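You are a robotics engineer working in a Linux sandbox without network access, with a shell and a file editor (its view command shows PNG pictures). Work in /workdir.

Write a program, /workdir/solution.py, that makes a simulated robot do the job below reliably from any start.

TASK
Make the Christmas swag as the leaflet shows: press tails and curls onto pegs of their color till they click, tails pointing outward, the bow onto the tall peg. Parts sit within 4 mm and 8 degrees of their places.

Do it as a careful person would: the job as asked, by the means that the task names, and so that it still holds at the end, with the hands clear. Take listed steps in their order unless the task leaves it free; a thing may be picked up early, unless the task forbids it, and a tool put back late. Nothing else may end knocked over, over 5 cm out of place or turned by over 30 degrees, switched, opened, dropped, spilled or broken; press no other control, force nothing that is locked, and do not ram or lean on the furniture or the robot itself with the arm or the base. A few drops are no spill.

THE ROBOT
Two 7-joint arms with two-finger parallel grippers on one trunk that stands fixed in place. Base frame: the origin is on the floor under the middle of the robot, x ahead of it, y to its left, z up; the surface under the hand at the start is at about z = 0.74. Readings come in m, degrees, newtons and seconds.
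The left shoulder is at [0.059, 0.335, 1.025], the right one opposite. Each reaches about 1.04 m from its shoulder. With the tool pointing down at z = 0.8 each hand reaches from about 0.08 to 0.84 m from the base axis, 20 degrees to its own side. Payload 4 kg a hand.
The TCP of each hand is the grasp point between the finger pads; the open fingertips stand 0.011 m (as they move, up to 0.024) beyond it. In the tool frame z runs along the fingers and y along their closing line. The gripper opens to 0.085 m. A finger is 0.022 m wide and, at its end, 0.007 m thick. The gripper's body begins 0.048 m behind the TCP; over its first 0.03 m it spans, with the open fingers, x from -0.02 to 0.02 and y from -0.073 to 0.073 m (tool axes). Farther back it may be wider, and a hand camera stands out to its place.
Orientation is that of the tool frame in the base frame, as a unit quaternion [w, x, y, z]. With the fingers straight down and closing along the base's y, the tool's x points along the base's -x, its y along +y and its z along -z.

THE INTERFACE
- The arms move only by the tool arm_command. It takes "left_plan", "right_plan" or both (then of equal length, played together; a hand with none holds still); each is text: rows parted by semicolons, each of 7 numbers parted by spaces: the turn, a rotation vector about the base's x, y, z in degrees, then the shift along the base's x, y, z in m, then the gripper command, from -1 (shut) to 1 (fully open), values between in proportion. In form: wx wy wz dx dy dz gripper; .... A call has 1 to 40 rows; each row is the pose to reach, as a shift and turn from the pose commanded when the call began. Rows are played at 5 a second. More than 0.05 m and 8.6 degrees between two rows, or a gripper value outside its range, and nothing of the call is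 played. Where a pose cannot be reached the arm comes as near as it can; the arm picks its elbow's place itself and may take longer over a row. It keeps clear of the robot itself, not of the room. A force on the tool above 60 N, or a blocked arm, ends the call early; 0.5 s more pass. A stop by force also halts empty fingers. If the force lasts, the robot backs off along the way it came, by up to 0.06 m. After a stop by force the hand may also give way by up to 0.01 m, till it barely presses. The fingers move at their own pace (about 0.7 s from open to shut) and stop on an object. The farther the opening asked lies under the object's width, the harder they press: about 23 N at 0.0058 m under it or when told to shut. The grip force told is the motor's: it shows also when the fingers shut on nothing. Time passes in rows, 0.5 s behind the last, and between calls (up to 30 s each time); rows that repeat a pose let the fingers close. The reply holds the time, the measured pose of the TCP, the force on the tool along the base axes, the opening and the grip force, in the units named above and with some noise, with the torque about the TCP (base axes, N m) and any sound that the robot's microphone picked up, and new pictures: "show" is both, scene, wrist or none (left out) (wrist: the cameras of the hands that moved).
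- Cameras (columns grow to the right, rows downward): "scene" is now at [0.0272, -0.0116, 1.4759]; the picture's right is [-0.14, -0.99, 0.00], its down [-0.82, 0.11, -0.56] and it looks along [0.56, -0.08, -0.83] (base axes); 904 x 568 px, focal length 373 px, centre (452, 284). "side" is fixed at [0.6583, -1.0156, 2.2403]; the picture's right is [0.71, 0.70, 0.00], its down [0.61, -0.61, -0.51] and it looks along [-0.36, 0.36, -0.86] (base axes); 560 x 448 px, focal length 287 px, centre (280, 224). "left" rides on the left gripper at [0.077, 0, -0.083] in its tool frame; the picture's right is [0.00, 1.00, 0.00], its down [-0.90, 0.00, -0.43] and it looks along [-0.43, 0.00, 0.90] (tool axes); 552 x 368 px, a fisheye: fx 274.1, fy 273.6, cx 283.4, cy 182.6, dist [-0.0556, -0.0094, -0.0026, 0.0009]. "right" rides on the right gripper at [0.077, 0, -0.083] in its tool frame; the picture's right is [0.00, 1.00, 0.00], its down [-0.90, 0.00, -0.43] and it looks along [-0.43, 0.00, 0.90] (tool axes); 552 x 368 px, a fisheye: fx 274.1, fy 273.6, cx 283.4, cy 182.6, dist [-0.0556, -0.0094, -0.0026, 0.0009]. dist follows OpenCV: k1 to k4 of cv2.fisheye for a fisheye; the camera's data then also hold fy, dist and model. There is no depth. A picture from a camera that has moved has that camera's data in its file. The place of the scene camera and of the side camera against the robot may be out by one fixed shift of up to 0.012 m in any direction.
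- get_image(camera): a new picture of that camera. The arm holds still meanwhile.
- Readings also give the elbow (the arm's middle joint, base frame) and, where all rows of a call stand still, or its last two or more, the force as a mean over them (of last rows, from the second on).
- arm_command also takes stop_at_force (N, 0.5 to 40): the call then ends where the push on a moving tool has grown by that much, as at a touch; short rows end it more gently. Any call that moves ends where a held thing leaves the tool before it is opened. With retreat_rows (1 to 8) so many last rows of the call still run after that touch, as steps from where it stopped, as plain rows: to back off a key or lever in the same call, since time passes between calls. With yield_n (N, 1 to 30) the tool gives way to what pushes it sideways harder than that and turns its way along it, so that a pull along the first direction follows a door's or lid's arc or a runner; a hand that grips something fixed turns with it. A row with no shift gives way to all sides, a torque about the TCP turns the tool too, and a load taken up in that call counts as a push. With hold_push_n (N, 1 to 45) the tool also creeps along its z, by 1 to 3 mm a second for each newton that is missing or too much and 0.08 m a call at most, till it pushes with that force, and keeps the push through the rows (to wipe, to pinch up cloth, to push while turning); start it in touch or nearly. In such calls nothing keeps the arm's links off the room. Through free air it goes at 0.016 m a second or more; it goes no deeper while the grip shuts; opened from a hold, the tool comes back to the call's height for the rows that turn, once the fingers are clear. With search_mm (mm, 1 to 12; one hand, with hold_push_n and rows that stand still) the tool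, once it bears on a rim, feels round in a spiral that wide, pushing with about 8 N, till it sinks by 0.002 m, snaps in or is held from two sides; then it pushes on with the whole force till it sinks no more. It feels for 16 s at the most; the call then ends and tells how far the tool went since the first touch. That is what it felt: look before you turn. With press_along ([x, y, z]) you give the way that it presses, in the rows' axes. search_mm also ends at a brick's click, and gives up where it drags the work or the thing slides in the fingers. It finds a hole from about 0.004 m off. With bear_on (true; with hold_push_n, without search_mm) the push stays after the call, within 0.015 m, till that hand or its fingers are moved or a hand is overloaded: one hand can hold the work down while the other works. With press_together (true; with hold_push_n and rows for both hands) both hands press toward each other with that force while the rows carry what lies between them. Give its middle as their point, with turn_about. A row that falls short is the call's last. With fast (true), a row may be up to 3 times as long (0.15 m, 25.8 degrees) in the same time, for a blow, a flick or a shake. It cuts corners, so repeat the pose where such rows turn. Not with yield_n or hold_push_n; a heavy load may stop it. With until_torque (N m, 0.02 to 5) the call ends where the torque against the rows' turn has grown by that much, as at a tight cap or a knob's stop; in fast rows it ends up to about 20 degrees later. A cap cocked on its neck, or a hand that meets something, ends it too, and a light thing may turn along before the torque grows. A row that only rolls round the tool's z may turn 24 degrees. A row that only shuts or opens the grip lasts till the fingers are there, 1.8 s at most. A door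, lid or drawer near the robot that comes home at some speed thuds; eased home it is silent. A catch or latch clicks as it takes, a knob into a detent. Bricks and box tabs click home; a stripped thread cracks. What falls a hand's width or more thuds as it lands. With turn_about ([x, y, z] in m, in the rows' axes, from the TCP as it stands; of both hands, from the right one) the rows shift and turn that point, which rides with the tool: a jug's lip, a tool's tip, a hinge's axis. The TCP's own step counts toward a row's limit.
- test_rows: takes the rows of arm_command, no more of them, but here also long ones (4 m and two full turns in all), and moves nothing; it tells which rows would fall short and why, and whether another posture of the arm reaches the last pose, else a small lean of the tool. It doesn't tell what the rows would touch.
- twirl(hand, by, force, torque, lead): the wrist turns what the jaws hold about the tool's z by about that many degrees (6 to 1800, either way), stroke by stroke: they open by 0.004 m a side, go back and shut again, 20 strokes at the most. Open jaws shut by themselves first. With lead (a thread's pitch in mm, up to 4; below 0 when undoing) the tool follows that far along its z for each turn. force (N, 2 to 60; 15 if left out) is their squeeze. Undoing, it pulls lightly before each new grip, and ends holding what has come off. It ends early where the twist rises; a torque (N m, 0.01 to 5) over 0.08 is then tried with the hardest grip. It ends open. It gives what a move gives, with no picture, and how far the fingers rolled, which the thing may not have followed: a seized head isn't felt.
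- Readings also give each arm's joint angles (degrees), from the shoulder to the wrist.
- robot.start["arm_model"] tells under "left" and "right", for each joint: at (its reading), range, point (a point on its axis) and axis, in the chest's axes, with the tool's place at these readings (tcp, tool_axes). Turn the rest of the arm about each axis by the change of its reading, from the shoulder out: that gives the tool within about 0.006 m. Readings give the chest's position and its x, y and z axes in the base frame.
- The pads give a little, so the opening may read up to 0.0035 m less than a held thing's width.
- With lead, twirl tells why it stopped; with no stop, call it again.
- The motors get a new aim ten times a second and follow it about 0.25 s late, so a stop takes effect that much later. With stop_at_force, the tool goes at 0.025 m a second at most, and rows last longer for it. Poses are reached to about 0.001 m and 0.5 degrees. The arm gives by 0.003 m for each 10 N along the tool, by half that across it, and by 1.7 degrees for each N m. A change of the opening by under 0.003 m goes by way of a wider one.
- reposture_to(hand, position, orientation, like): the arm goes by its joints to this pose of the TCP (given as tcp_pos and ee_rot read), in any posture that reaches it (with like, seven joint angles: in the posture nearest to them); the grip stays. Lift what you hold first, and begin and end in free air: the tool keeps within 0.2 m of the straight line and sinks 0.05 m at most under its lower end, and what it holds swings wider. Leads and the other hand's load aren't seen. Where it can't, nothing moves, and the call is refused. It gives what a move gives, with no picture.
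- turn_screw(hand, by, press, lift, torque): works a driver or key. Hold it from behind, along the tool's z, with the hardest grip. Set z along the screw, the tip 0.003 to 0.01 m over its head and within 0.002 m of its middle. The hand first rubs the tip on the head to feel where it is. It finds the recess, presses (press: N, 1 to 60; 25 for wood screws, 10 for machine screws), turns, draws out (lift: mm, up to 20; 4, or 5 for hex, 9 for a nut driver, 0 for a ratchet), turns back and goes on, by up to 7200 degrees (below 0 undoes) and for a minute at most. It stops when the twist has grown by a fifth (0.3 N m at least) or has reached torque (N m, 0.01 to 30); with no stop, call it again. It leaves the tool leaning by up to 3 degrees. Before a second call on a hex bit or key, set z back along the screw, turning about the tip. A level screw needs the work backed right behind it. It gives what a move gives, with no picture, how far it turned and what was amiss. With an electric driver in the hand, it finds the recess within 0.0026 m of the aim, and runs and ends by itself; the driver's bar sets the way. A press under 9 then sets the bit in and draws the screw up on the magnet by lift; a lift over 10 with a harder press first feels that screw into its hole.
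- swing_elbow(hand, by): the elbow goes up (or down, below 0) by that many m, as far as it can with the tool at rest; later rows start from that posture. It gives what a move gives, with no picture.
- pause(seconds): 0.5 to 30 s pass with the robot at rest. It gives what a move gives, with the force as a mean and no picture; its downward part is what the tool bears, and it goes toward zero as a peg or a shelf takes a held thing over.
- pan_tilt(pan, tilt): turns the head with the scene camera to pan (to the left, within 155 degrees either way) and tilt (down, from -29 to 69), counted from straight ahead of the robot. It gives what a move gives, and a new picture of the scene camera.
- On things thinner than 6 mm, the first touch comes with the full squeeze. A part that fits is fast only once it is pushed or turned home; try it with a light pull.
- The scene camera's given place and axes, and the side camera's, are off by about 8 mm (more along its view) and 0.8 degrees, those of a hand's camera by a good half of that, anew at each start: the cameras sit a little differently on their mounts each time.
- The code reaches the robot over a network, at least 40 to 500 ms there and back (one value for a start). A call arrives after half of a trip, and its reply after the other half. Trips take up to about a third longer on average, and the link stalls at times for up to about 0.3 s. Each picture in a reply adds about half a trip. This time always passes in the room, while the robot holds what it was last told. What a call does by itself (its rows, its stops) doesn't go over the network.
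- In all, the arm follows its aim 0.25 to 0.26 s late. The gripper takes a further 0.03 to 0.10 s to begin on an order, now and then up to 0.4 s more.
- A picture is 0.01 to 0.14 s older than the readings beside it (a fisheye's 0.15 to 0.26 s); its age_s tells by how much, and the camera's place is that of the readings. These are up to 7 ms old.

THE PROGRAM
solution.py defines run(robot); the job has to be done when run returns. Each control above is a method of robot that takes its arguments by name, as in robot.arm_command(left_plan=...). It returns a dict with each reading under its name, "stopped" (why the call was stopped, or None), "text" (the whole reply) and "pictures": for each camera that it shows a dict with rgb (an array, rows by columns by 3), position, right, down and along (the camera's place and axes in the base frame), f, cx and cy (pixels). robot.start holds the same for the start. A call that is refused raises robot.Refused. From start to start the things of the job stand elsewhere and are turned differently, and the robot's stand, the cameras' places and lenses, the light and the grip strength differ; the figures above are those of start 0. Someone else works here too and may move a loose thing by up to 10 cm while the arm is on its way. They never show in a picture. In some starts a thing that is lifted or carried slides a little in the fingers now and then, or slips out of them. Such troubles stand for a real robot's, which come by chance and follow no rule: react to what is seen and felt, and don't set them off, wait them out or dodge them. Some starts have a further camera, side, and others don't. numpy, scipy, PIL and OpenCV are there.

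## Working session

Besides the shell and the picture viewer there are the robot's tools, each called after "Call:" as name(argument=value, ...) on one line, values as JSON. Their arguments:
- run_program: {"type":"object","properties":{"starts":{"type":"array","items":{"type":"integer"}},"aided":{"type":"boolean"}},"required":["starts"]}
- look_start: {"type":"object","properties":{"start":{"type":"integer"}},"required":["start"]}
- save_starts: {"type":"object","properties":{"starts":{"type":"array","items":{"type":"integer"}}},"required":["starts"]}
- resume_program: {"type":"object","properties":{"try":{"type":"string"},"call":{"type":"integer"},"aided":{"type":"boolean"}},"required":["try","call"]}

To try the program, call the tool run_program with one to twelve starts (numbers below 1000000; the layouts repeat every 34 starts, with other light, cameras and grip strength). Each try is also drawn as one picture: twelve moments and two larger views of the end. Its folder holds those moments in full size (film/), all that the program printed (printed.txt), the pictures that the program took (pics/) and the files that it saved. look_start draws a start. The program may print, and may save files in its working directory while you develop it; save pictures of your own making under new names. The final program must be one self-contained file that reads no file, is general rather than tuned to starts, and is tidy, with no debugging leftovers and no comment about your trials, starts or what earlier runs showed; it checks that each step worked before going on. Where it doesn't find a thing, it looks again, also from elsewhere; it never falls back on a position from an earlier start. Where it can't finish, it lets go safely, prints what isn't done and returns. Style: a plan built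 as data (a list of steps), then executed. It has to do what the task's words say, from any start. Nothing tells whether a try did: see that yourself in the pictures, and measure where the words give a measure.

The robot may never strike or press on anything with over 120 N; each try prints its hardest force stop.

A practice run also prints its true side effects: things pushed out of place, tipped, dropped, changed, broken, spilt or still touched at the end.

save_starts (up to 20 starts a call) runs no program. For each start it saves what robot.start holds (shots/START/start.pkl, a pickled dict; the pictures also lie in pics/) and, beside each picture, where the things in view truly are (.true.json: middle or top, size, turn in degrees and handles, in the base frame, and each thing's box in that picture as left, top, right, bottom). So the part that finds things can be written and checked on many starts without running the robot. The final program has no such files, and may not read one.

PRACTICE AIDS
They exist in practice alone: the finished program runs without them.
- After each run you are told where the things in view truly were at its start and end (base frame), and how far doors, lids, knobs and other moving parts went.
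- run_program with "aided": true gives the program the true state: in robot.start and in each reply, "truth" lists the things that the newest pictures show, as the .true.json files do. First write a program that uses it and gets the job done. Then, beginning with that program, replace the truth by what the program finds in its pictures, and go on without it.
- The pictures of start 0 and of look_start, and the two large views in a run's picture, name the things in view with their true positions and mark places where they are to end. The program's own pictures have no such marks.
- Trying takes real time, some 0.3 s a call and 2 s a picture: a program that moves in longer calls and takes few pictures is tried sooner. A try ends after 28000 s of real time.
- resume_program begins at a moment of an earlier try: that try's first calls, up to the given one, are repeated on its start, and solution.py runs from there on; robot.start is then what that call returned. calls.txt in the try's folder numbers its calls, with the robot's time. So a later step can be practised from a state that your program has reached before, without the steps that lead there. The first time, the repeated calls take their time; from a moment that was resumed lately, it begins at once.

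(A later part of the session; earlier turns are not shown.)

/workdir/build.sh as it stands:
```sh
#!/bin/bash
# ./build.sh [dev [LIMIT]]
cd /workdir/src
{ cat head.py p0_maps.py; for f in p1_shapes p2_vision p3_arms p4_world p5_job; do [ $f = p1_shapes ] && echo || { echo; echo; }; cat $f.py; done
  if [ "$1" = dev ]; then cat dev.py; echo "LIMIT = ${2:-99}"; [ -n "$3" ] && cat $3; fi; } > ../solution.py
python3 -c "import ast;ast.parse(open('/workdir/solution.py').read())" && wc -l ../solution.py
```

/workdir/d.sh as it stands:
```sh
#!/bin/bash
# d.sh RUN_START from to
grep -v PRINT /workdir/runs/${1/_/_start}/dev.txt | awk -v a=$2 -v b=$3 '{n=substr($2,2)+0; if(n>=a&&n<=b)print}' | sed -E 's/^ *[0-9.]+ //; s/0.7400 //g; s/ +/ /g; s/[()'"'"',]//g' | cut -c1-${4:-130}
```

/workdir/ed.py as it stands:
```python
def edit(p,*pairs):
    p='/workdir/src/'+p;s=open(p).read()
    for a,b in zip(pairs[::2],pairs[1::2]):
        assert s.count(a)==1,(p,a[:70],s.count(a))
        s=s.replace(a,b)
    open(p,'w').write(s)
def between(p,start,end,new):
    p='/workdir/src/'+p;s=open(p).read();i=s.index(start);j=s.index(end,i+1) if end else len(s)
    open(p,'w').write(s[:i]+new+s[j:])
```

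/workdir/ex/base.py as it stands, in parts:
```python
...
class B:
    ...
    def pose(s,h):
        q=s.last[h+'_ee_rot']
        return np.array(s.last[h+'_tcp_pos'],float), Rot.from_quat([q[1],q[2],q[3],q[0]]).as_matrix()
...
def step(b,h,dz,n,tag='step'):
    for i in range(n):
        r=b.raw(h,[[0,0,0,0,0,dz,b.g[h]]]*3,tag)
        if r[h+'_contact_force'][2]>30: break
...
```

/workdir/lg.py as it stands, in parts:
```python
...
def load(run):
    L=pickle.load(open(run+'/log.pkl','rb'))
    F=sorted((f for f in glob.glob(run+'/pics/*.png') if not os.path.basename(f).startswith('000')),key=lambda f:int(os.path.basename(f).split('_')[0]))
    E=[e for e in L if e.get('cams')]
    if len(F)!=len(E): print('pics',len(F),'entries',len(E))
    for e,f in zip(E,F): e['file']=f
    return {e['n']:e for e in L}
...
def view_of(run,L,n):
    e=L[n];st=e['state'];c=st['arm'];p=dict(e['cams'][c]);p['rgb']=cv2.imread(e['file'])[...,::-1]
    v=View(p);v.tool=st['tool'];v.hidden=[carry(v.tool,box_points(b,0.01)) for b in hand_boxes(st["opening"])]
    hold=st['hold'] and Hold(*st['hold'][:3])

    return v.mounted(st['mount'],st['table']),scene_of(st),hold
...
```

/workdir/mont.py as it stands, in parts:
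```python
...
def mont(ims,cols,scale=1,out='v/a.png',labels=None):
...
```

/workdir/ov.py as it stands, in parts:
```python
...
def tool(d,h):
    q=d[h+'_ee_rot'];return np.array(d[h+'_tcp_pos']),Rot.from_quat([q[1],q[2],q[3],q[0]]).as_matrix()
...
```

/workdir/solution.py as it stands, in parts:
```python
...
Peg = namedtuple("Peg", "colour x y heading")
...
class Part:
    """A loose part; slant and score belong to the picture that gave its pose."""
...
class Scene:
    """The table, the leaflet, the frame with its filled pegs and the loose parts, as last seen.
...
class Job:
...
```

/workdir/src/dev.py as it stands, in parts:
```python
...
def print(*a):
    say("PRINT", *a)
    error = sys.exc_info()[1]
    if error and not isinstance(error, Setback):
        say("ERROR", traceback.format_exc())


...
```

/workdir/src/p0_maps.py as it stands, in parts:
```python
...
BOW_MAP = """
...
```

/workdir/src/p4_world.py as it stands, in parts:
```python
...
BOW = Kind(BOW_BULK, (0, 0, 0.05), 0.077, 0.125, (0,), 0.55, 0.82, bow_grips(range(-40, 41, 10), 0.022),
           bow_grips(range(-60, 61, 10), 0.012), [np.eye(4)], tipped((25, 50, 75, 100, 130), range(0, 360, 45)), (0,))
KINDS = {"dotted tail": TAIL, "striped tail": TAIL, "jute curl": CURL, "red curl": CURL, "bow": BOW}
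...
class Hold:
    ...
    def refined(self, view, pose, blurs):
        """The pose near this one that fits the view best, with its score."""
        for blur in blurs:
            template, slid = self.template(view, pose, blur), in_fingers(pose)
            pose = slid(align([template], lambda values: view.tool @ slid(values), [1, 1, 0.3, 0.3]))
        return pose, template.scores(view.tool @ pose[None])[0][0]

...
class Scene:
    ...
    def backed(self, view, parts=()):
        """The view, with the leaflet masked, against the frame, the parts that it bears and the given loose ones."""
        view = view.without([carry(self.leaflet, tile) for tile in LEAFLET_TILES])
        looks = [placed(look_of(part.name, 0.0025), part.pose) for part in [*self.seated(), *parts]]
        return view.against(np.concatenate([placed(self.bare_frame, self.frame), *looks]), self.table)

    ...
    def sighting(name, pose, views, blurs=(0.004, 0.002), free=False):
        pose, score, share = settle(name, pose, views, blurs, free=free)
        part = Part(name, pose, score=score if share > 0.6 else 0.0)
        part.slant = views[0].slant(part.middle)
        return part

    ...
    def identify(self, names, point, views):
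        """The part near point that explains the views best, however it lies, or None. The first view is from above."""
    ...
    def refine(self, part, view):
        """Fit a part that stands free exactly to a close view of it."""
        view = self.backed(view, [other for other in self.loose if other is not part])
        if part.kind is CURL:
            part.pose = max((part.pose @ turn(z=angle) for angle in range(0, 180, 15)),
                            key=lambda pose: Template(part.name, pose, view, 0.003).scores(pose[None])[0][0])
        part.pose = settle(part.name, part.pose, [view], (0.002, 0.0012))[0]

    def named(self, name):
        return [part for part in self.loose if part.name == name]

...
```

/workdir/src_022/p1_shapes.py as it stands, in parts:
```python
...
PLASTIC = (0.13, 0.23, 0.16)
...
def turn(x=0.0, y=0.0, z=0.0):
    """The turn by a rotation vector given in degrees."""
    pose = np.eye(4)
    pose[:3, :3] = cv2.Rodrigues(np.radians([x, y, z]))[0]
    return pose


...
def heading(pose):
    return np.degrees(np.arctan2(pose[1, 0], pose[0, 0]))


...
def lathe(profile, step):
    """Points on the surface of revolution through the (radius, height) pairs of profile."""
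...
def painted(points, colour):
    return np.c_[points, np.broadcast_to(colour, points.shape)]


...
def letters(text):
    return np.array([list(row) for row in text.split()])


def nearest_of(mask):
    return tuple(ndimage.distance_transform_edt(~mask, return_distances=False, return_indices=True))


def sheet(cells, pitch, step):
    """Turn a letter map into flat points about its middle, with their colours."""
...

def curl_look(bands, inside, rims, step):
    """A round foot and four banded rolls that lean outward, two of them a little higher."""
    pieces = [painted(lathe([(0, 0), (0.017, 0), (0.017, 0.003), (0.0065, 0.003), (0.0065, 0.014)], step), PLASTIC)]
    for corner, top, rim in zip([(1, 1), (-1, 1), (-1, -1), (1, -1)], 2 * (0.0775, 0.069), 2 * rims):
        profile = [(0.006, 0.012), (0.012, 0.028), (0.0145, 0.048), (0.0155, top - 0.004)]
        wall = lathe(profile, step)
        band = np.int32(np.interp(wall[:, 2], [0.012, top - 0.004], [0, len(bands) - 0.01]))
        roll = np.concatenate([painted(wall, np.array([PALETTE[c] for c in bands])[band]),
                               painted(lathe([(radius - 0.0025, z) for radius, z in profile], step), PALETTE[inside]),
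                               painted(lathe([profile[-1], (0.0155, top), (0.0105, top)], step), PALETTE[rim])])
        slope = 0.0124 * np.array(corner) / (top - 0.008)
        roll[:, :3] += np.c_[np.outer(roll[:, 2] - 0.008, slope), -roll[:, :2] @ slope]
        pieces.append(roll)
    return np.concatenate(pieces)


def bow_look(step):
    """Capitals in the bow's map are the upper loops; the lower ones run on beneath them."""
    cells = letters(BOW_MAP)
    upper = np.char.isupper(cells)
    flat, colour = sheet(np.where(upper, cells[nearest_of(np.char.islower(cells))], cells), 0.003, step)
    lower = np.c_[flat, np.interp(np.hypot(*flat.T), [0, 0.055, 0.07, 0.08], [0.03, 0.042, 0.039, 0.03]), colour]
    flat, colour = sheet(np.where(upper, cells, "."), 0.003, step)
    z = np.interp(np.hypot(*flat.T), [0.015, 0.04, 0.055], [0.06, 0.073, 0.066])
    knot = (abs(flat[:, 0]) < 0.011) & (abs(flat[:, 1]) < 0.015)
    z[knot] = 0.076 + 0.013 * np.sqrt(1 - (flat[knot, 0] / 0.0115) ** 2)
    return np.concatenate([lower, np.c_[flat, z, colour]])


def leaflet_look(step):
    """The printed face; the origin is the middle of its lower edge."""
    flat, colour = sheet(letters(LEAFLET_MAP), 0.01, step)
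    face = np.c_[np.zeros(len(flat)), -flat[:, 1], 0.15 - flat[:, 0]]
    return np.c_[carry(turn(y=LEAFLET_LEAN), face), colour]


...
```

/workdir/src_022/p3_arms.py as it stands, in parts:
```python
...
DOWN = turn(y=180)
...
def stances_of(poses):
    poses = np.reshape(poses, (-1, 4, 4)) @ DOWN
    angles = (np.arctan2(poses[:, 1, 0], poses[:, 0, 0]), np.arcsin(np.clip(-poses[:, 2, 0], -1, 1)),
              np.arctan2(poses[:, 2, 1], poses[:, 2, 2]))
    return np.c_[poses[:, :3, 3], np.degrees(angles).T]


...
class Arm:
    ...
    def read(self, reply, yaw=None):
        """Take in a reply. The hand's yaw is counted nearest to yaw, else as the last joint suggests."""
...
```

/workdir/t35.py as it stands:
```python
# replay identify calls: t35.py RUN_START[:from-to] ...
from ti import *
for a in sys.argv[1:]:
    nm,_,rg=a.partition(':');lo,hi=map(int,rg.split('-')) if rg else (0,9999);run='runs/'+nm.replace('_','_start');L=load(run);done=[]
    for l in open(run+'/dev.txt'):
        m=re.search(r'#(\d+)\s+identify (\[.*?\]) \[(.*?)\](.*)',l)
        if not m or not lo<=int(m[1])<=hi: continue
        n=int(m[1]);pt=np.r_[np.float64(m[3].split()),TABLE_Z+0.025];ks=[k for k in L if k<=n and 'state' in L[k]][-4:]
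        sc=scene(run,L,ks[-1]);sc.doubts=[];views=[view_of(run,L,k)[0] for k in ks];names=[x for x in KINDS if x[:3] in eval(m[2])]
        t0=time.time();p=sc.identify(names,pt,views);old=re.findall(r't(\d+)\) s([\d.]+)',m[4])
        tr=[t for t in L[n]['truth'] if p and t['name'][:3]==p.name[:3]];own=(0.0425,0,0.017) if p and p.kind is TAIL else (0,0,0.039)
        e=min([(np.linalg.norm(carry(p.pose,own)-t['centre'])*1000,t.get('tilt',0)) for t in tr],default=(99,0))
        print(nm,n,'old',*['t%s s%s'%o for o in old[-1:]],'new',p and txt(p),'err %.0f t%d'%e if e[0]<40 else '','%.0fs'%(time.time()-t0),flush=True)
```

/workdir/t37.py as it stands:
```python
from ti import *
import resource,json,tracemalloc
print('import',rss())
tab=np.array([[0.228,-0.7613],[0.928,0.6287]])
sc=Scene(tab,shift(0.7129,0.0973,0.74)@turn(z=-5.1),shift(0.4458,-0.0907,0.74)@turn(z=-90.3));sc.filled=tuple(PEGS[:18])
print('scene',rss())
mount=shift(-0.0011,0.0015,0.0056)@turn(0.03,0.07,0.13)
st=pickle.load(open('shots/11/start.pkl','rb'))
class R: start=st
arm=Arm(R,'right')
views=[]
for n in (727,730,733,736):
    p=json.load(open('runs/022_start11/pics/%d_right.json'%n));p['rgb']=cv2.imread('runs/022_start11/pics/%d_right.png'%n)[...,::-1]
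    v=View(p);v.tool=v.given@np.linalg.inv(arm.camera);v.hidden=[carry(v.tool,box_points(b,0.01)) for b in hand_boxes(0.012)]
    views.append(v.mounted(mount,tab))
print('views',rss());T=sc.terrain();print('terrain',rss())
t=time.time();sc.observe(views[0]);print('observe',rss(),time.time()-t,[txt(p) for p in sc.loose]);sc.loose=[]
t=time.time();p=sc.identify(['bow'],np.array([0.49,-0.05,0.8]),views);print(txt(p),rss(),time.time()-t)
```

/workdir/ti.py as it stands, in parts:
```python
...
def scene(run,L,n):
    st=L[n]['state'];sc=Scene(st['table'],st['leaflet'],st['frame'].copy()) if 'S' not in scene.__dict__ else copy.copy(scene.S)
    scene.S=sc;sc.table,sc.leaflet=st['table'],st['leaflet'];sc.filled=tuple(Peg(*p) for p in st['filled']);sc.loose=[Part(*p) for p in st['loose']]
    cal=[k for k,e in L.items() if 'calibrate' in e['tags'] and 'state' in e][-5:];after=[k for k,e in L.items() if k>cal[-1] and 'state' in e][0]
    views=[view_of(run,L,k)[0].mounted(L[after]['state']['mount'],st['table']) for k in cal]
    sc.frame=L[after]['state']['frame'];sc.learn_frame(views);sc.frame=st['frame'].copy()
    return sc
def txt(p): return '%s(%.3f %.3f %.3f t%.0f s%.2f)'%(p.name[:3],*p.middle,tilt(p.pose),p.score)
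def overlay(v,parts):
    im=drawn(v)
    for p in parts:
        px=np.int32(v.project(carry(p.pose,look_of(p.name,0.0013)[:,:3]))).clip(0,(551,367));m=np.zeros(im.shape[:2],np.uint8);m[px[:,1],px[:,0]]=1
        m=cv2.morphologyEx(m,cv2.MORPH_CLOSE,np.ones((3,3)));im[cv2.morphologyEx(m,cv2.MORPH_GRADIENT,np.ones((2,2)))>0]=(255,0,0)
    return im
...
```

View /workdir/v/a.png

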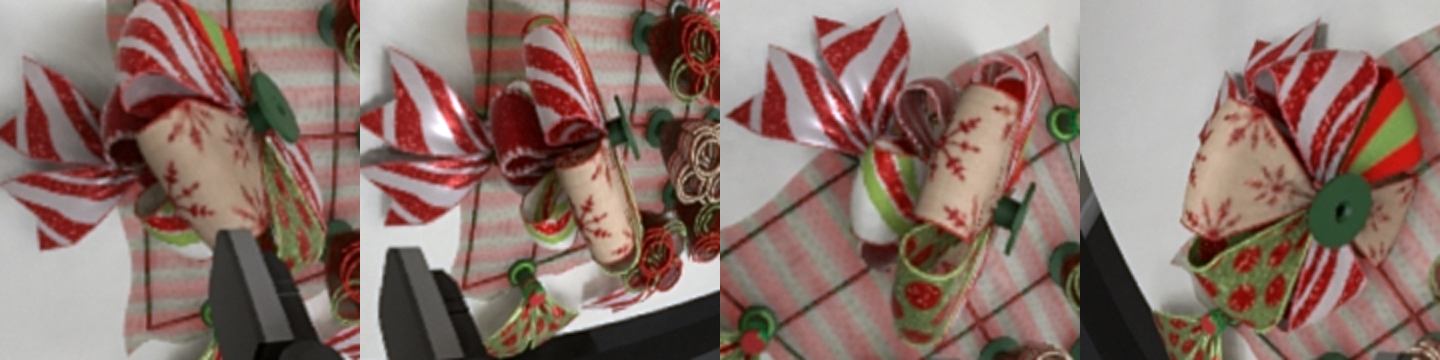

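```bash
cd /workdir && cat > t40.py <<'E'
# bow scores in upright examine pictures and bow identify
from ti import *
for s in (1,2,5,13,17,21,30,29,9,0):
    run='runs/022_start%d'%s;L=load(run);t=open(run+'/dev.txt').read()
    n=int(re.findall(r'#(\d+) +choose . bow',t)[0]);sc=scene(run,L,n);v=view_of(run,L,n)[0];p=sc.named('bow')[0]
    q=sc.sighting('bow',p.pose,[sc.backed(v)]);sc.refine(q,v);print(s,'%.4f %.4f %.1f s%.2f'%(*q.pose[:2,3],heading(q.pose),q.score),end=' | ')
print()
E
python3 t40.py; cp src/p1_shapes.py /tmp/p1_old.py; python3 - <<'E'
from ed import *
between('p1_shapes.py','def bow_look(step):','def leaflet_look','''def bow_look(step):
    """Capitals in the bow's map are the upper loops; the lower ones run on beneath them, and round to the foot."""
    cells = letters(BOW_MAP)
    upper = np.char.isupper(cells)
    flat, colour = sheet(np.where(upper, cells[nearest_of(np.char.islower(cells))], cells), 0.003, step)
    reach = np.hypot(*flat.T)
    bottom, top = (np.c_[flat, np.interp(reach, [0, 0.055, 0.07, 0.08], heights), colour]
                   for heights in ([0.013, 0.016, 0.02, 0.028], [0.03, 0.042, 0.039, 0.03]))
    rim = np.linspace(bottom[reach > 0.064], top[reach > 0.064], int(0.02 / step))[1:-1]
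    flat, colour = sheet(np.where(upper, cells, "."), 0.003, step)
    z = np.interp(np.hypot(*flat.T), [0.015, 0.04, 0.055], [0.06, 0.073, 0.066])
    knot = (abs(flat[:, 0]) < 0.011) & (abs(flat[:, 1]) < 0.015)
    z[knot] = 0.076 + 0.013 * np.sqrt(1 - (flat[knot, 0] / 0.0115) ** 2)
    return np.concatenate([foot_look(step), bottom, *rim, top, np.c_[flat, z, colour]])


''')
edit('p1_shapes.py','''def curl_look(bands''','''def foot_look(step):
    return painted(lathe([(0, 0), (0.017, 0), (0.017, 0.003), (0.0065, 0.003), (0.0065, 0.014)], step), PLASTIC)


def curl_look(bands''','''    pieces = [painted(lathe([(0, 0), (0.017, 0), (0.017, 0.003), (0.0065, 0.003), (0.0065, 0.014)], step), PLASTIC)]''','''    pieces = [foot_look(step)]''')
E
python3 t40.py; python3 t35.py 022_15:630-660 022_15:750-760 022_1:660-900 022_17:699-900 022_21:803-900 022_13:976-1100 022_5:792-900; python3 t37.py
```

```text
1 0.7229 -0.3729 -57.2 s0.91 | 2 0.7327 -0.2065 -2.0 s0.93 | 5 0.7713 -0.4862 -179.7 s0.91 | 13 0.7840 -0.3831 97.4 s0.91 | 17 0.7693 -0.5475 -122.7 s0.92 | 21 0.8731 -0.4160 0.3 s0.89 | 30 0.7864 -0.3706 -142.5 s0.91 | 29 0.8144 -0.3626 18.7 s0.90 | 9 0.8174 -0.2933 -97.6 s0.88 | 0 0.8464 -0.3915 3.7 s0.92 | 
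1 0.7231 -0.3724 -57.3 s0.92 | 2 0.7324 -0.2065 -2.0 s0.93 | 5 0.7709 -0.4863 -179.5 s0.91 | 13 0.7840 -0.3831 97.0 s0.91 | 17 0.7696 -0.5476 -122.5 s0.91 | 21 0.8735 -0.4160 -0.1 s0.90 | 30 0.7866 -0.3707 -142.8 s0.91 | 29 0.8146 -0.3626 18.0 s0.89 | 9 0.8170 -0.2933 -97.8 s0.89 | 0 0.8461 -0.3915 3.5 s0.93 | 
022_15 647 old t49 s0.33 new bow(0.510 0.258 0.814 t102 s0.37)  4s
022_15 658 old t10 s0.28 new bow(0.501 0.247 0.818 t126 s0.47)  8s
022_15 754 old t45 s0.31 new bow(0.503 0.248 0.813 t126 s0.51)  4s
022_1 677 old t49 s0.77 new bow(0.627 -0.066 0.817 t49 s0.78)  5s
022_1 687 old t49 s0.76 new bow(0.626 -0.066 0.816 t49 s0.78)  8s
022_17 716 old t16 s0.86 new bow(0.556 -0.244 0.793 t16 s0.88)  5s
022_21 815 old t38 s0.79 new bow(0.447 -0.100 0.810 t38 s0.81)  8s
022_21 831 old t38 s0.81 new bow(0.447 -0.101 0.811 t39 s0.81)  7s
022_21 857 old t22 s0.82 new bow(0.432 -0.090 0.801 t23 s0.85)  7s
022_13 990 old t0 s0.84 new bow(0.398 -0.110 0.877 t2 s0.84)  7s
022_13 1003 old t0 s0.87 new bow(0.397 -0.111 0.876 t0 s0.87)  7s
import (101, 101)
scene (124, 130)
views (162, 162)
terrain (181, 187)
observe (183, 234) 0.2790491580963135 []
bow(0.520 -0.089 0.876 t0 s0.81) (196, 328) 7.019704818725586
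```

```bash
cd /workdir && cat > t41.py <<'E'
from ti import *
run='runs/022_start15';L=load(run);ims=[]
for n,pt in((647,(0.51,0.25)),(658,(0.5,0.25))):
    ks=[k for k in L if k<=n and 'state' in L[k]][-4:];sc=scene(run,L,ks[-1]);raw=[view_of(run,L,k)[0] for k in ks]
    p=sc.identify(['bow'],np.r_[pt,0.765],raw);print(txt(p),stances_of(p.pose@DOWN));views=[sc.backed(v) for v in raw]
    r=[sc.sighting('bow',p.pose@turn(z=a),views,(0.005,0.003,0.002),free=True) for a in range(0,360,30)]
    print([round(q.score,2) for q in r]);q=max(r,key=lambda q:q.score);print(txt(q),stances_of(q.pose@DOWN))
    ims=[overlay(v,[q]) for v in raw]
mont(ims,4,0.65)
E
python3 t41.py
```

```text
bow(0.505 0.252 0.817 t123 s0.48) [[  0.5298   0.2184   0.8444 152.9666 -53.6826 158.1385]]
[np.float64(0.48), np.float64(0.29), np.float64(0.23), np.float64(0.18), np.float64(0.3), np.float64(0.4), np.float64(0.38), np.float64(0.24), np.float64(0.25), np.float64(0.14), np.float64(0.35), np.float64(0.42)]
bow(0.506 0.253 0.813 t121 s0.48) [[  0.5294   0.2172   0.8389 156.5034 -54.5813 151.9987]]
bow(0.501 0.247 0.818 t125 s0.47) [[  0.5296   0.2183   0.847  148.3894 -54.0249 168.5471]]
[np.float64(0.52), np.float64(0.3), np.float64(0.19), np.float64(0.24), np.float64(0.37), np.float64(0.42), np.float64(0.37), np.float64(0.3), np.float64(0.19), np.float64(0.16), np.float64(0.37), np.float64(0.45)]
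bow(0.503 0.248 0.814 t123 s0.52) [[  0.531    0.2171   0.8415 148.5385 -55.6759 166.0089]]
```

View /workdir/v/a.png

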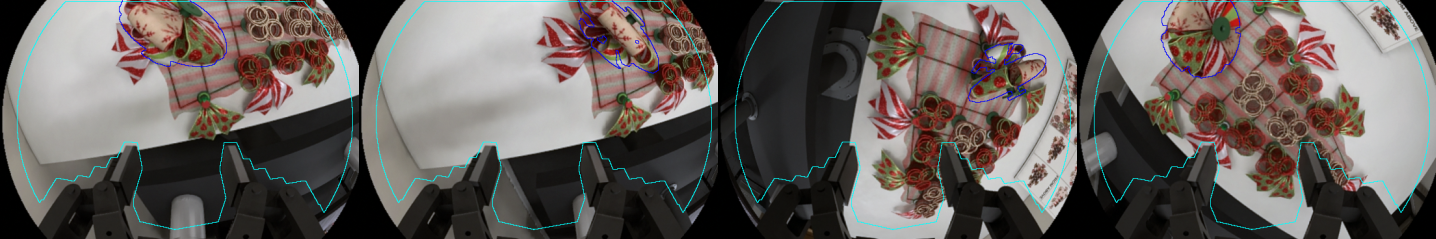

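```bash
cd /workdir && sed -i 's/tipped((25, 50, 75, 100, 130), range/tipped((25, 50, 85, 120), range/' src/p4_world.py && cat > t42.py <<'E'
from ti import *
for s in (1,2,5,13,17,21,30,29,9,0):
    run='runs/022_start%d'%s;L=load(run);t=open(run+'/dev.txt').read()
    ks=[k for k,e in L.items() if 'state' in e and e['state']['hold'] and e['state']['hold'][0]=='bow' and 'push_home' in e['tags']]
    if not ks: continue
    v,sc,h=view_of(run,L,ks[-1]);old=h.pose.copy();t0=time.time();p,score=h.refined(v,old,(0.004,0.002,0.0009));d=np.linalg.inv(old)@p
    print(s,np.round(d[:3,3]*1000,1),round(heading(d),1),round(score,2),re.findall(r'SNAP \d+ touches (\d+)',t)[-1],'%.1fs'%(time.time()-t0))
E
python3 t42.py; cp src/p1_shapes.py /tmp/p1_new.py; cp /tmp/p1_old.py src/p1_shapes.py; python3 t42.py; cp /tmp/p1_new.py src/p1_shapes.py; ./d.sh 022_1 115 200 | cut -c1-100 | head -40
```

```text
1 [-0.2  0.   0.4] 0.2 0.71 1 0.2s
2 [-0.1 -0.   0.1] 0.3 0.65 1 0.2s
5 [-0.5 -0.   1.9] 0.0 0.71 1 0.2s
13 [0.3 0.  1.9] -0.4 0.73 1 0.2s
17 [-0.5 -0.   0.4] 0.1 0.68 1 0.2s
21 [-0.9 -0.   1.7] 0.1 0.7 1 0.2s
30 [-0.1  0.  -2.1] 0.5 0.72 1 0.2s
29 [-1.4 -0.   1.5] 0.6 0.66 6 0.2s
9 [-2.   0.   1.7] -0.7 0.72 1 0.2s
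0 [-0.1  0.   1.8] -0.3 0.69 4 0.2s
1 [-0.4  0.   0.1] 0.3 0.73 1 0.1s
2 [-0.7 -0.   0.2] 0.1 0.68 1 0.1s
5 [-0.5 -0.   1.5] 0.0 0.74 1 0.1s
13 [-0.2 -0.   1.9] -0.4 0.75 1 0.1s
17 [ 1.1  0.  -0.4] 0.1 0.71 1 0.1s
21 [-0.6 -0.   1.4] 0.1 0.73 1 0.1s
30 [-0.3  0.  -2.3] 0.4 0.74 1 0.1s
29 [-1. -0.  1.] 0.8 0.69 6 0.1s
9 [-1.2  0.   1.6] -0.6 0.73 1 0.1s
0 [ 0.9 -0.   1.5] -0.3 0.71 4 0.1s
#115 gone
#117 stock 19 short {}
#119 choose l dot0.4269 0.3540 y1.9 t0 s0.93 c0.0 tw [179. 185.] ln -0.0 -0.0 
#126 held w0.0159 0.0003 0.0000 0.0001 y-0.9 t1
#128 frame True 0.4668 0.0398 y-88.1 t0 0.0003 0.0000 0.0001 y-0.9 t1
#130 frame True 0.4663 0.0397 y-88.3 t0 0.0003 0.0000 0.0001 y-0.9 t1
#137 frame True 0.4673 0.0395 y-88.5 t0 0.0015 0.0000 0.0006 y-0.8 t6
#141 frame None 0.4673 0.0395 y-88.5 t0 0.0015 0.0000 0.0006 y-0.8 t6
#145 frame None 0.4673 0.0395 y-88.5 t0 0.0015 0.0000 0.0006 y-0.8 t6
#149 frame None 0.4673 0.0395 y-88.5 t0 0.0015 0.0000 0.0006 y-0.8 t6
#153 frame None 0.4673 0.0395 y-88.5 t0 0.0015 0.0000 0.0006 y-0.8 t6
#157 frame None 0.4673 0.0395 y-88.5 t0 0.0015 0.0000 0.0006 y-0.8 t6
#161 frame None 0.4673 0.0395 y-88.5 t0 0.0015 0.0000 0.0006 y-0.8 t6
#165 frame None 0.4673 0.0395 y-88.5 t0 0.0015 0.0000 0.0006 y-0.8 t6
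#169 frame None 0.4673 0.0395 y-88.5 t0 0.0015 0.0000 0.0006 y-0.8 t6
#173 frame None 0.4673 0.0395 y-88.5 t0 0.0015 0.0000 0.0006 y-0.8 t6
#177 frame None 0.4673 0.0395 y-88.5 t0 0.0015 0.0000 0.0006 y-0.8 t6
#181 frame None 0.4673 0.0395 y-88.5 t0 0.0015 0.0000 0.0006 y-0.8 t6
#187 SETBACK the dotted tail did not click
#194 set down dot0.3692 0.4361 0.7401 y0.1 t1 s0.00
#197 stock 19 short {}
#200 choose l dot0.3697 0.4363 y1.1 t0 s0.93 c0.2 tw [163. 186.] ln -0.0 -0.0 
```

```bash
cd /workdir && ls ex; grep -l -i "resume\|log.pkl" ex/*; python3 - <<'E'
import pickle
for s,ns in ((9,(303,304,305,306,307,308)),(0,(571,572,573,574,575))):
    L={e['n']:e for e in pickle.load(open('/workdir/runs/022_start%d/log.pkl'%s,'rb'))}
    for n in ns: print(s,n,L[n]['tags'],'state' in L[n],round(L[n]['real']))
print(L[0].keys(), L[575].keys())
E
sed -n '303,308p' runs/022_start9/calls.txt; grep -c . runs/022_start9/calls.txt
```

```text
base.py
e1.py
e2.py
e3.py
e4.py
e5.py
e6.py
e7.py
keys.py
x13.py
x15.py
x16.py
x17.py
ex/base.py
9 303 ('mount', 'press_on', 'let_go') False 627
9 304 ('mount', 'examine', 'look_at', 'travel') False 629
9 305 ('mount', 'examine', 'look_at', 'travel') False 630
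9 306 ('mount', 'examine', 'look_at', 'travel') False 632
9 307 ('mount', 'examine', 'look_at', 'travel') False 632
9 308 ('mount', 'examine', 'look_at', 'picture') True 634
0 571 ('mount', 'take_stock', 'search', 'identify', 'look_at', 'picture') True 1111
0 572 ('mount', 'examine', 'look_at', 'travel') False 1116
0 573 ('mount', 'examine', 'look_at', 'picture') True 1119
0 574 ('mount', 'examine', 'identify', 'look_at', 'travel') False 1121
0 575 ('mount', 'examine', 'identify', 'look_at', 'picture') True 1123
dict_keys(['n', 'tags', 'stopped', 'text', 'clock', 'left_tcp_pos', 'left_ee_rot', 'left_contact_force', 'left_ft_torque', 'left_grip_width', 'left_gripper_force', 'left_joint angles', 'left_elbow', 'right_tcp_pos', 'right_ee_rot', 'right_contact_force', 'right_ft_torque', 'right_grip_width', 'right_gripper_force', 'right_joint angles', 'right_elbow', 'chest position', 'chest axes', 'head pan, tilt', 'truth', 'arm_model']) dict_keys(['stopped', 'text', 'clock', 'left_tcp_pos', 'left_ee_rot', 'left_contact_force', 'left_mean force', 'left_ft_torque', 'left_grip_width', 'left_gripper_force', 'left_joint angles', 'left_elbow', 'right_tcp_pos', 'right_ee_rot', 'right_contact_force', 'right_mean force', 'right_ft_torque', 'right_grip_width', 'right_gripper_force', 'right_joint angles', 'right_elbow', "left joints allow a turn about the tool's z of", 'chest position', 'chest axes', 'head pan, tilt', 'truth', 'real', 'took', 'cpu', 'n', 'call', 'kw', 'tags', 'cams', 'state'])
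303 640.3 s arm_command
304 643.2 s arm_command
305 645.9 s arm_command
306 648.6 s arm_command
307 649.8 s arm_command
308 651.0 s arm_command
999
```

```bash
cd /workdir && cat > mkrs.py <<'E'
# mkrs.py RUN_START:n ... -> ex/x18.py, an add-on that restores the job's state for resume_program
from ti import *
import base64,zlib
out={}
for a in sys.argv[1:]:
    nm,n=a.split(':');n=int(n);run='runs/'+nm.replace('_','_start');L=load(run)
    k=min(k for k,e in L.items() if k>n and 'state' in e);sc=scene(run,L,k)
    st={x:y for x,y in L[0].items() if x!='truth'};st['pictures']={c:dict(json.load(open(run+'/pics/000_%s.json'%c)),rgb=np.zeros((368,552,3),np.uint8)) for c in ('left','right')}
    mounts={e['state']['arm']:e['state']['mount'] for j,e in L.items() if j<=k and 'state' in e}
    out[L[n]['clock']]=dict(start=st,mounts=mounts,table=sc.table,leaflet=sc.leaflet,frame=sc.frame,filled=[tuple(p) for p in sc.filled],loose=[(p.name,p.pose,p.slant,p.score) for p in sc.loose],bare=np.float16(sc.bare_frame),active=L[k]['state']['arm'])
    print(a,len(sc.filled),L[n]['clock'])
open('ex/x18.py','w').write('import base64, zlib\nSTATES = pickle.loads(zlib.decompress(base64.b64decode(%r)))\n'%base64.b64encode(zlib.compress(pickle.dumps(out)))+'''
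_init, _plan = Job.__init__, plan_for


def init(job, robot):
    global LIMIT
    now = robot.start
    s = STATES[min(STATES, key=lambda c: abs(c - now["clock"]))]
    robot.start = s["start"]
    _init(job, robot)
    job.scene = sc = Scene(s["table"], s["leaflet"], s["frame"])
    sc.filled, sc.loose, sc.bare_frame = tuple(Peg(*p) for p in s["filled"]), [Part(*p) for p in s["loose"]], np.float64(s["bare"])
    for arm in job.arms:
        arm.read(now)
        arm.asked, arm.mount = arm.opening, s["mounts"][arm.name]
    job.active = min(job.arms, key=lambda arm: arm.tool[2, 3])
    LIMIT += len(sc.filled)


def plan_for(job):
    return [step for step in _plan(job) if "press" in step.what and step.arguments[0] not in job.scene.filled or "clear" in step.what]


Job.__init__ = init
''')
E
python3 mkrs.py 022_9:303 022_0:571 && ./build.sh dev 1 ../ex/x18.py; ls -la solution.py
```

```text
022_9:303 7 640.3
022_0:571 11 1053.9
2443 ../solution.py
-rw-r--r-- 1 agent agent 485382 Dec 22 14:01 solution.py
```

Call:
resume_program(try="022_start9", call=303, aided=true)

```text
start 9: the program ran to its end; ended at 918 s after 127 calls; force stops 0; side effects: none; picture: runs/023_start9/film.png
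truly, at the start (base frame, m): wire tree frame middle [0.534, 0.027, 0.763], turned -83.0 degrees; dotted ribbon tails middle [0.32, 0.491, 0.757], turned 92.0 degrees; dotted ribbon tails middle [0.491, 0.385, 0.757], turned -172.0 degrees; dotted ribbon tails middle [0.72, 0.536, 0.757], turned 146.0 degrees; dotted ribbon tails middle [0.488, 0.579, 0.757], turned -23.0 degrees; striped ribbon tails middle [0.261, -0.373, 0.757], turned -42.0 degrees; striped ribbon tails middle [0.313, -0.622, 0.757], turned -90.0 degrees; striped ribbon tails middle [0.51, -0.368, 0.757], turned 47.0 degrees; striped ribbon tails middle [0.459, -0.569, 0.757], turned -3.0 degrees; jute curl bundle middle [0.79, 0.391, 0.779], turned 155.0 degrees; jute curl bundle middle [0.307, 0.351, 0.779], turned -105.0 degrees; jute curl bundle middle [0.777, 0.298, 0.779], turned 11.0 degrees; jute curl bundle middle [0.661, 0.362, 0.779], turned 106.0 degrees; red mesh curl bundle middle [0.657, -0.298, 0.779], turned 90.0 degrees; red mesh curl bundle middle [0.58, -0.543, 0.779], turned -145.0 degrees; red mesh curl bundle middle [0.664, -0.653, 0.779], turned -159.0 degrees
truly, at the end (base frame, m): wire tree frame middle [0.534, 0.028, 0.763], turned -83.0 degrees; dotted ribbon tails middle [0.352, 0.156, 0.765], turned -163.0 degrees; dotted ribbon tails middle [0.649, -0.085, 0.765], turned -3.0 degrees; dotted ribbon tails middle [0.449, -0.109, 0.765], turned -163.0 degrees; dotted ribbon tails middle [0.681, 0.195, 0.765], turned -3.0 degrees; striped ribbon tails middle [0.396, 0.037, 0.765], turned -162.0 degrees; striped ribbon tails middle [0.667, 0.07, 0.765], turned -3.0 degrees; striped ribbon tails middle [0.504, 0.275, 0.765], turned 97.0 degrees; striped ribbon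 tails middle [0.567, -0.247, 0.765], turned -83.0 degrees; jute curl bundle middle [0.79, 0.391, 0.779], turned 155.0 degrees; jute curl bundle middle [0.307, 0.351, 0.779], turned -105.0 degrees; jute curl bundle middle [0.777, 0.298, 0.779], turned 11.0 degrees; jute curl bundle middle [0.661, 0.362, 0.779], turned 106.0 degrees; red mesh curl bundle middle [0.539, -0.428, 0.779], turned -3.0 degrees; red mesh curl bundle middle [0.58, -0.543, 0.779], turned -145.0 degrees; red mesh curl bundle middle [0.664, -0.653, 0.779], turned -159.0 degrees
snaps 1 setbacks 0 clock 917.9 real 258 cpu 27
```

Call:
resume_program(try="022_start0", call=571, aided=true)

```text
start 0: the program ran to its end; ended at 1225 s after 84 calls; force stops 0; side effects: none; picture: runs/024_start0/film.png
truly, at the start (base frame, m): wire tree frame middle [0.518, -0.076, 0.763], turned -89.0 degrees; dotted ribbon tails middle [0.33, 0.364, 0.757], turned -6.0 degrees; dotted ribbon tails middle [0.332, 0.509, 0.757], turned -93.0 degrees; dotted ribbon tails middle [0.475, 0.369, 0.757], turned -174.0 degrees; dotted ribbon tails middle [0.51, 0.524, 0.757], turned 71.0 degrees; striped ribbon tails middle [0.326, -0.424, 0.757], turned -4.0 degrees; striped ribbon tails middle [0.307, -0.703, 0.757], turned 168.0 degrees; striped ribbon tails middle [0.476, -0.442, 0.757], turned -171.0 degrees; striped ribbon tails middle [0.496, -0.653, 0.757], turned -9.0 degrees; jute curl bundle middle [0.459, 0.248, 0.779], turned -154.0 degrees; jute curl bundle middle [0.638, 0.279, 0.779], turned -62.0 degrees; jute curl bundle middle [0.576, 0.399, 0.779], turned 96.0 degrees; jute curl bundle middle [0.639, 0.518, 0.779], turned -8.0 degrees; red mesh curl bundle middle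 [0.595, -0.378, 0.779], turned -108.0 degrees; red mesh curl bundle middle [0.594, -0.53, 0.779], turned -19.0 degrees; red mesh curl bundle middle [0.343, -0.559, 0.779], turned -136.0 degrees
truly, at the end (base frame, m): wire tree frame middle [0.519, -0.075, 0.763], turned -88.0 degrees; dotted ribbon tails middle [0.347, 0.067, 0.765], turned -167.0 degrees; dotted ribbon tails middle [0.423, -0.205, 0.765], turned -167.0 degrees; dotted ribbon tails middle [0.625, -0.196, 0.765], turned -7.0 degrees; dotted ribbon tails middle [0.678, 0.081, 0.765], turned -7.0 degrees; striped ribbon tails middle [0.53, -0.351, 0.765], turned -87.0 degrees; striped ribbon tails middle [0.654, -0.043, 0.765], turned -8.0 degrees; striped ribbon tails middle [0.381, -0.054, 0.765], turned -167.0 degrees; striped ribbon tails middle [0.509, 0.175, 0.765], turned 92.0 degrees; jute curl bundle middle [0.52, -0.108, 0.787], turned -178.0 degrees; jute curl bundle middle [0.523, -0.183, 0.787], turned -89.0 degrees; jute curl bundle middle [0.517, -0.033, 0.787], turned 92.0 degrees; jute curl bundle middle [0.526, -0.25, 0.787], turned -178.0 degrees; red mesh curl bundle middle [0.426, 0.392, 0.779], turned -136.0 degrees; red mesh curl bundle middle [0.594, -0.53, 0.779], turned -19.0 degrees; red mesh curl bundle middle [0.343, -0.559, 0.779], turned -136.0 degrees
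snaps 1 setbacks 0 clock 1224.9 real 192 cpu 18
```

```bash
cd /workdir && python3 s.py 023_9; python3 s.py 024_0
```

```text
#14 id str 647 -328 779 y168 t169 .85 lv0.90 | #14 NONE str 647 -328 779 y168 t169 .85 | #25 id red 655 -297 y-88 .71 lv0.88 | #25 RESCUE r c0 w52+14 0 0 72 -90 0 0 | #53 id str 648 -328 779 y168 t169 .91 lv0.90 | #53 r str 648 -328 779 y168 t169 .91 c26.2 ln -4 -4 STAGE 412 -578 779 y90 t169 | #62 weight 0.2~ | #81 r str 411 -575 779 y91 t169 .89 c20.6 ln -49 62 STAGE 658 -308 810 y-90 t58 | #91 weight -0.02 | #102 gone | #127 SNAP 8 x1 | #127 STOPPED
#12 id jut 595 316 816 y-156 t179 .85 lv0.93 | #12 NONE jut 595 316 816 y-156 t179 .85 | #12 RESCUE l c1.8 w52+8 0 0 18 45 0 180 | #20 weight 0.02 | #40 id jut 657 246 768 y159 t93 .90 lv0.93 | #40 l jut 657 246 768 y159 t93 .90 c13.5 ln -32 60 STAGE 680 492 y-135 | #50 weight -0.09 | #60 swing_elbow left -44.6, 52.2, -47 , 69 , 33.5, 66 , 26.8 -34.2, 46 , -22.1, 69.6, 11.6, 61.1, 40.3 | #60 !! swing_elbow None None left hand out of reach, approached as far as arm can: row 1 | #84 SNAP 12 x1 | #84 STOPPED
```

```bash
cd /workdir && rm -rf src_025 && cp -r src src_025 && ./build.sh && awk 'length>120' solution.py; ./build.sh dev 99; df -h /workdir | tail -1
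```

```text
2237 ../solution.py
2417 ../solution.py
/dev/vda        252G  3.5G   78G   5% /
```

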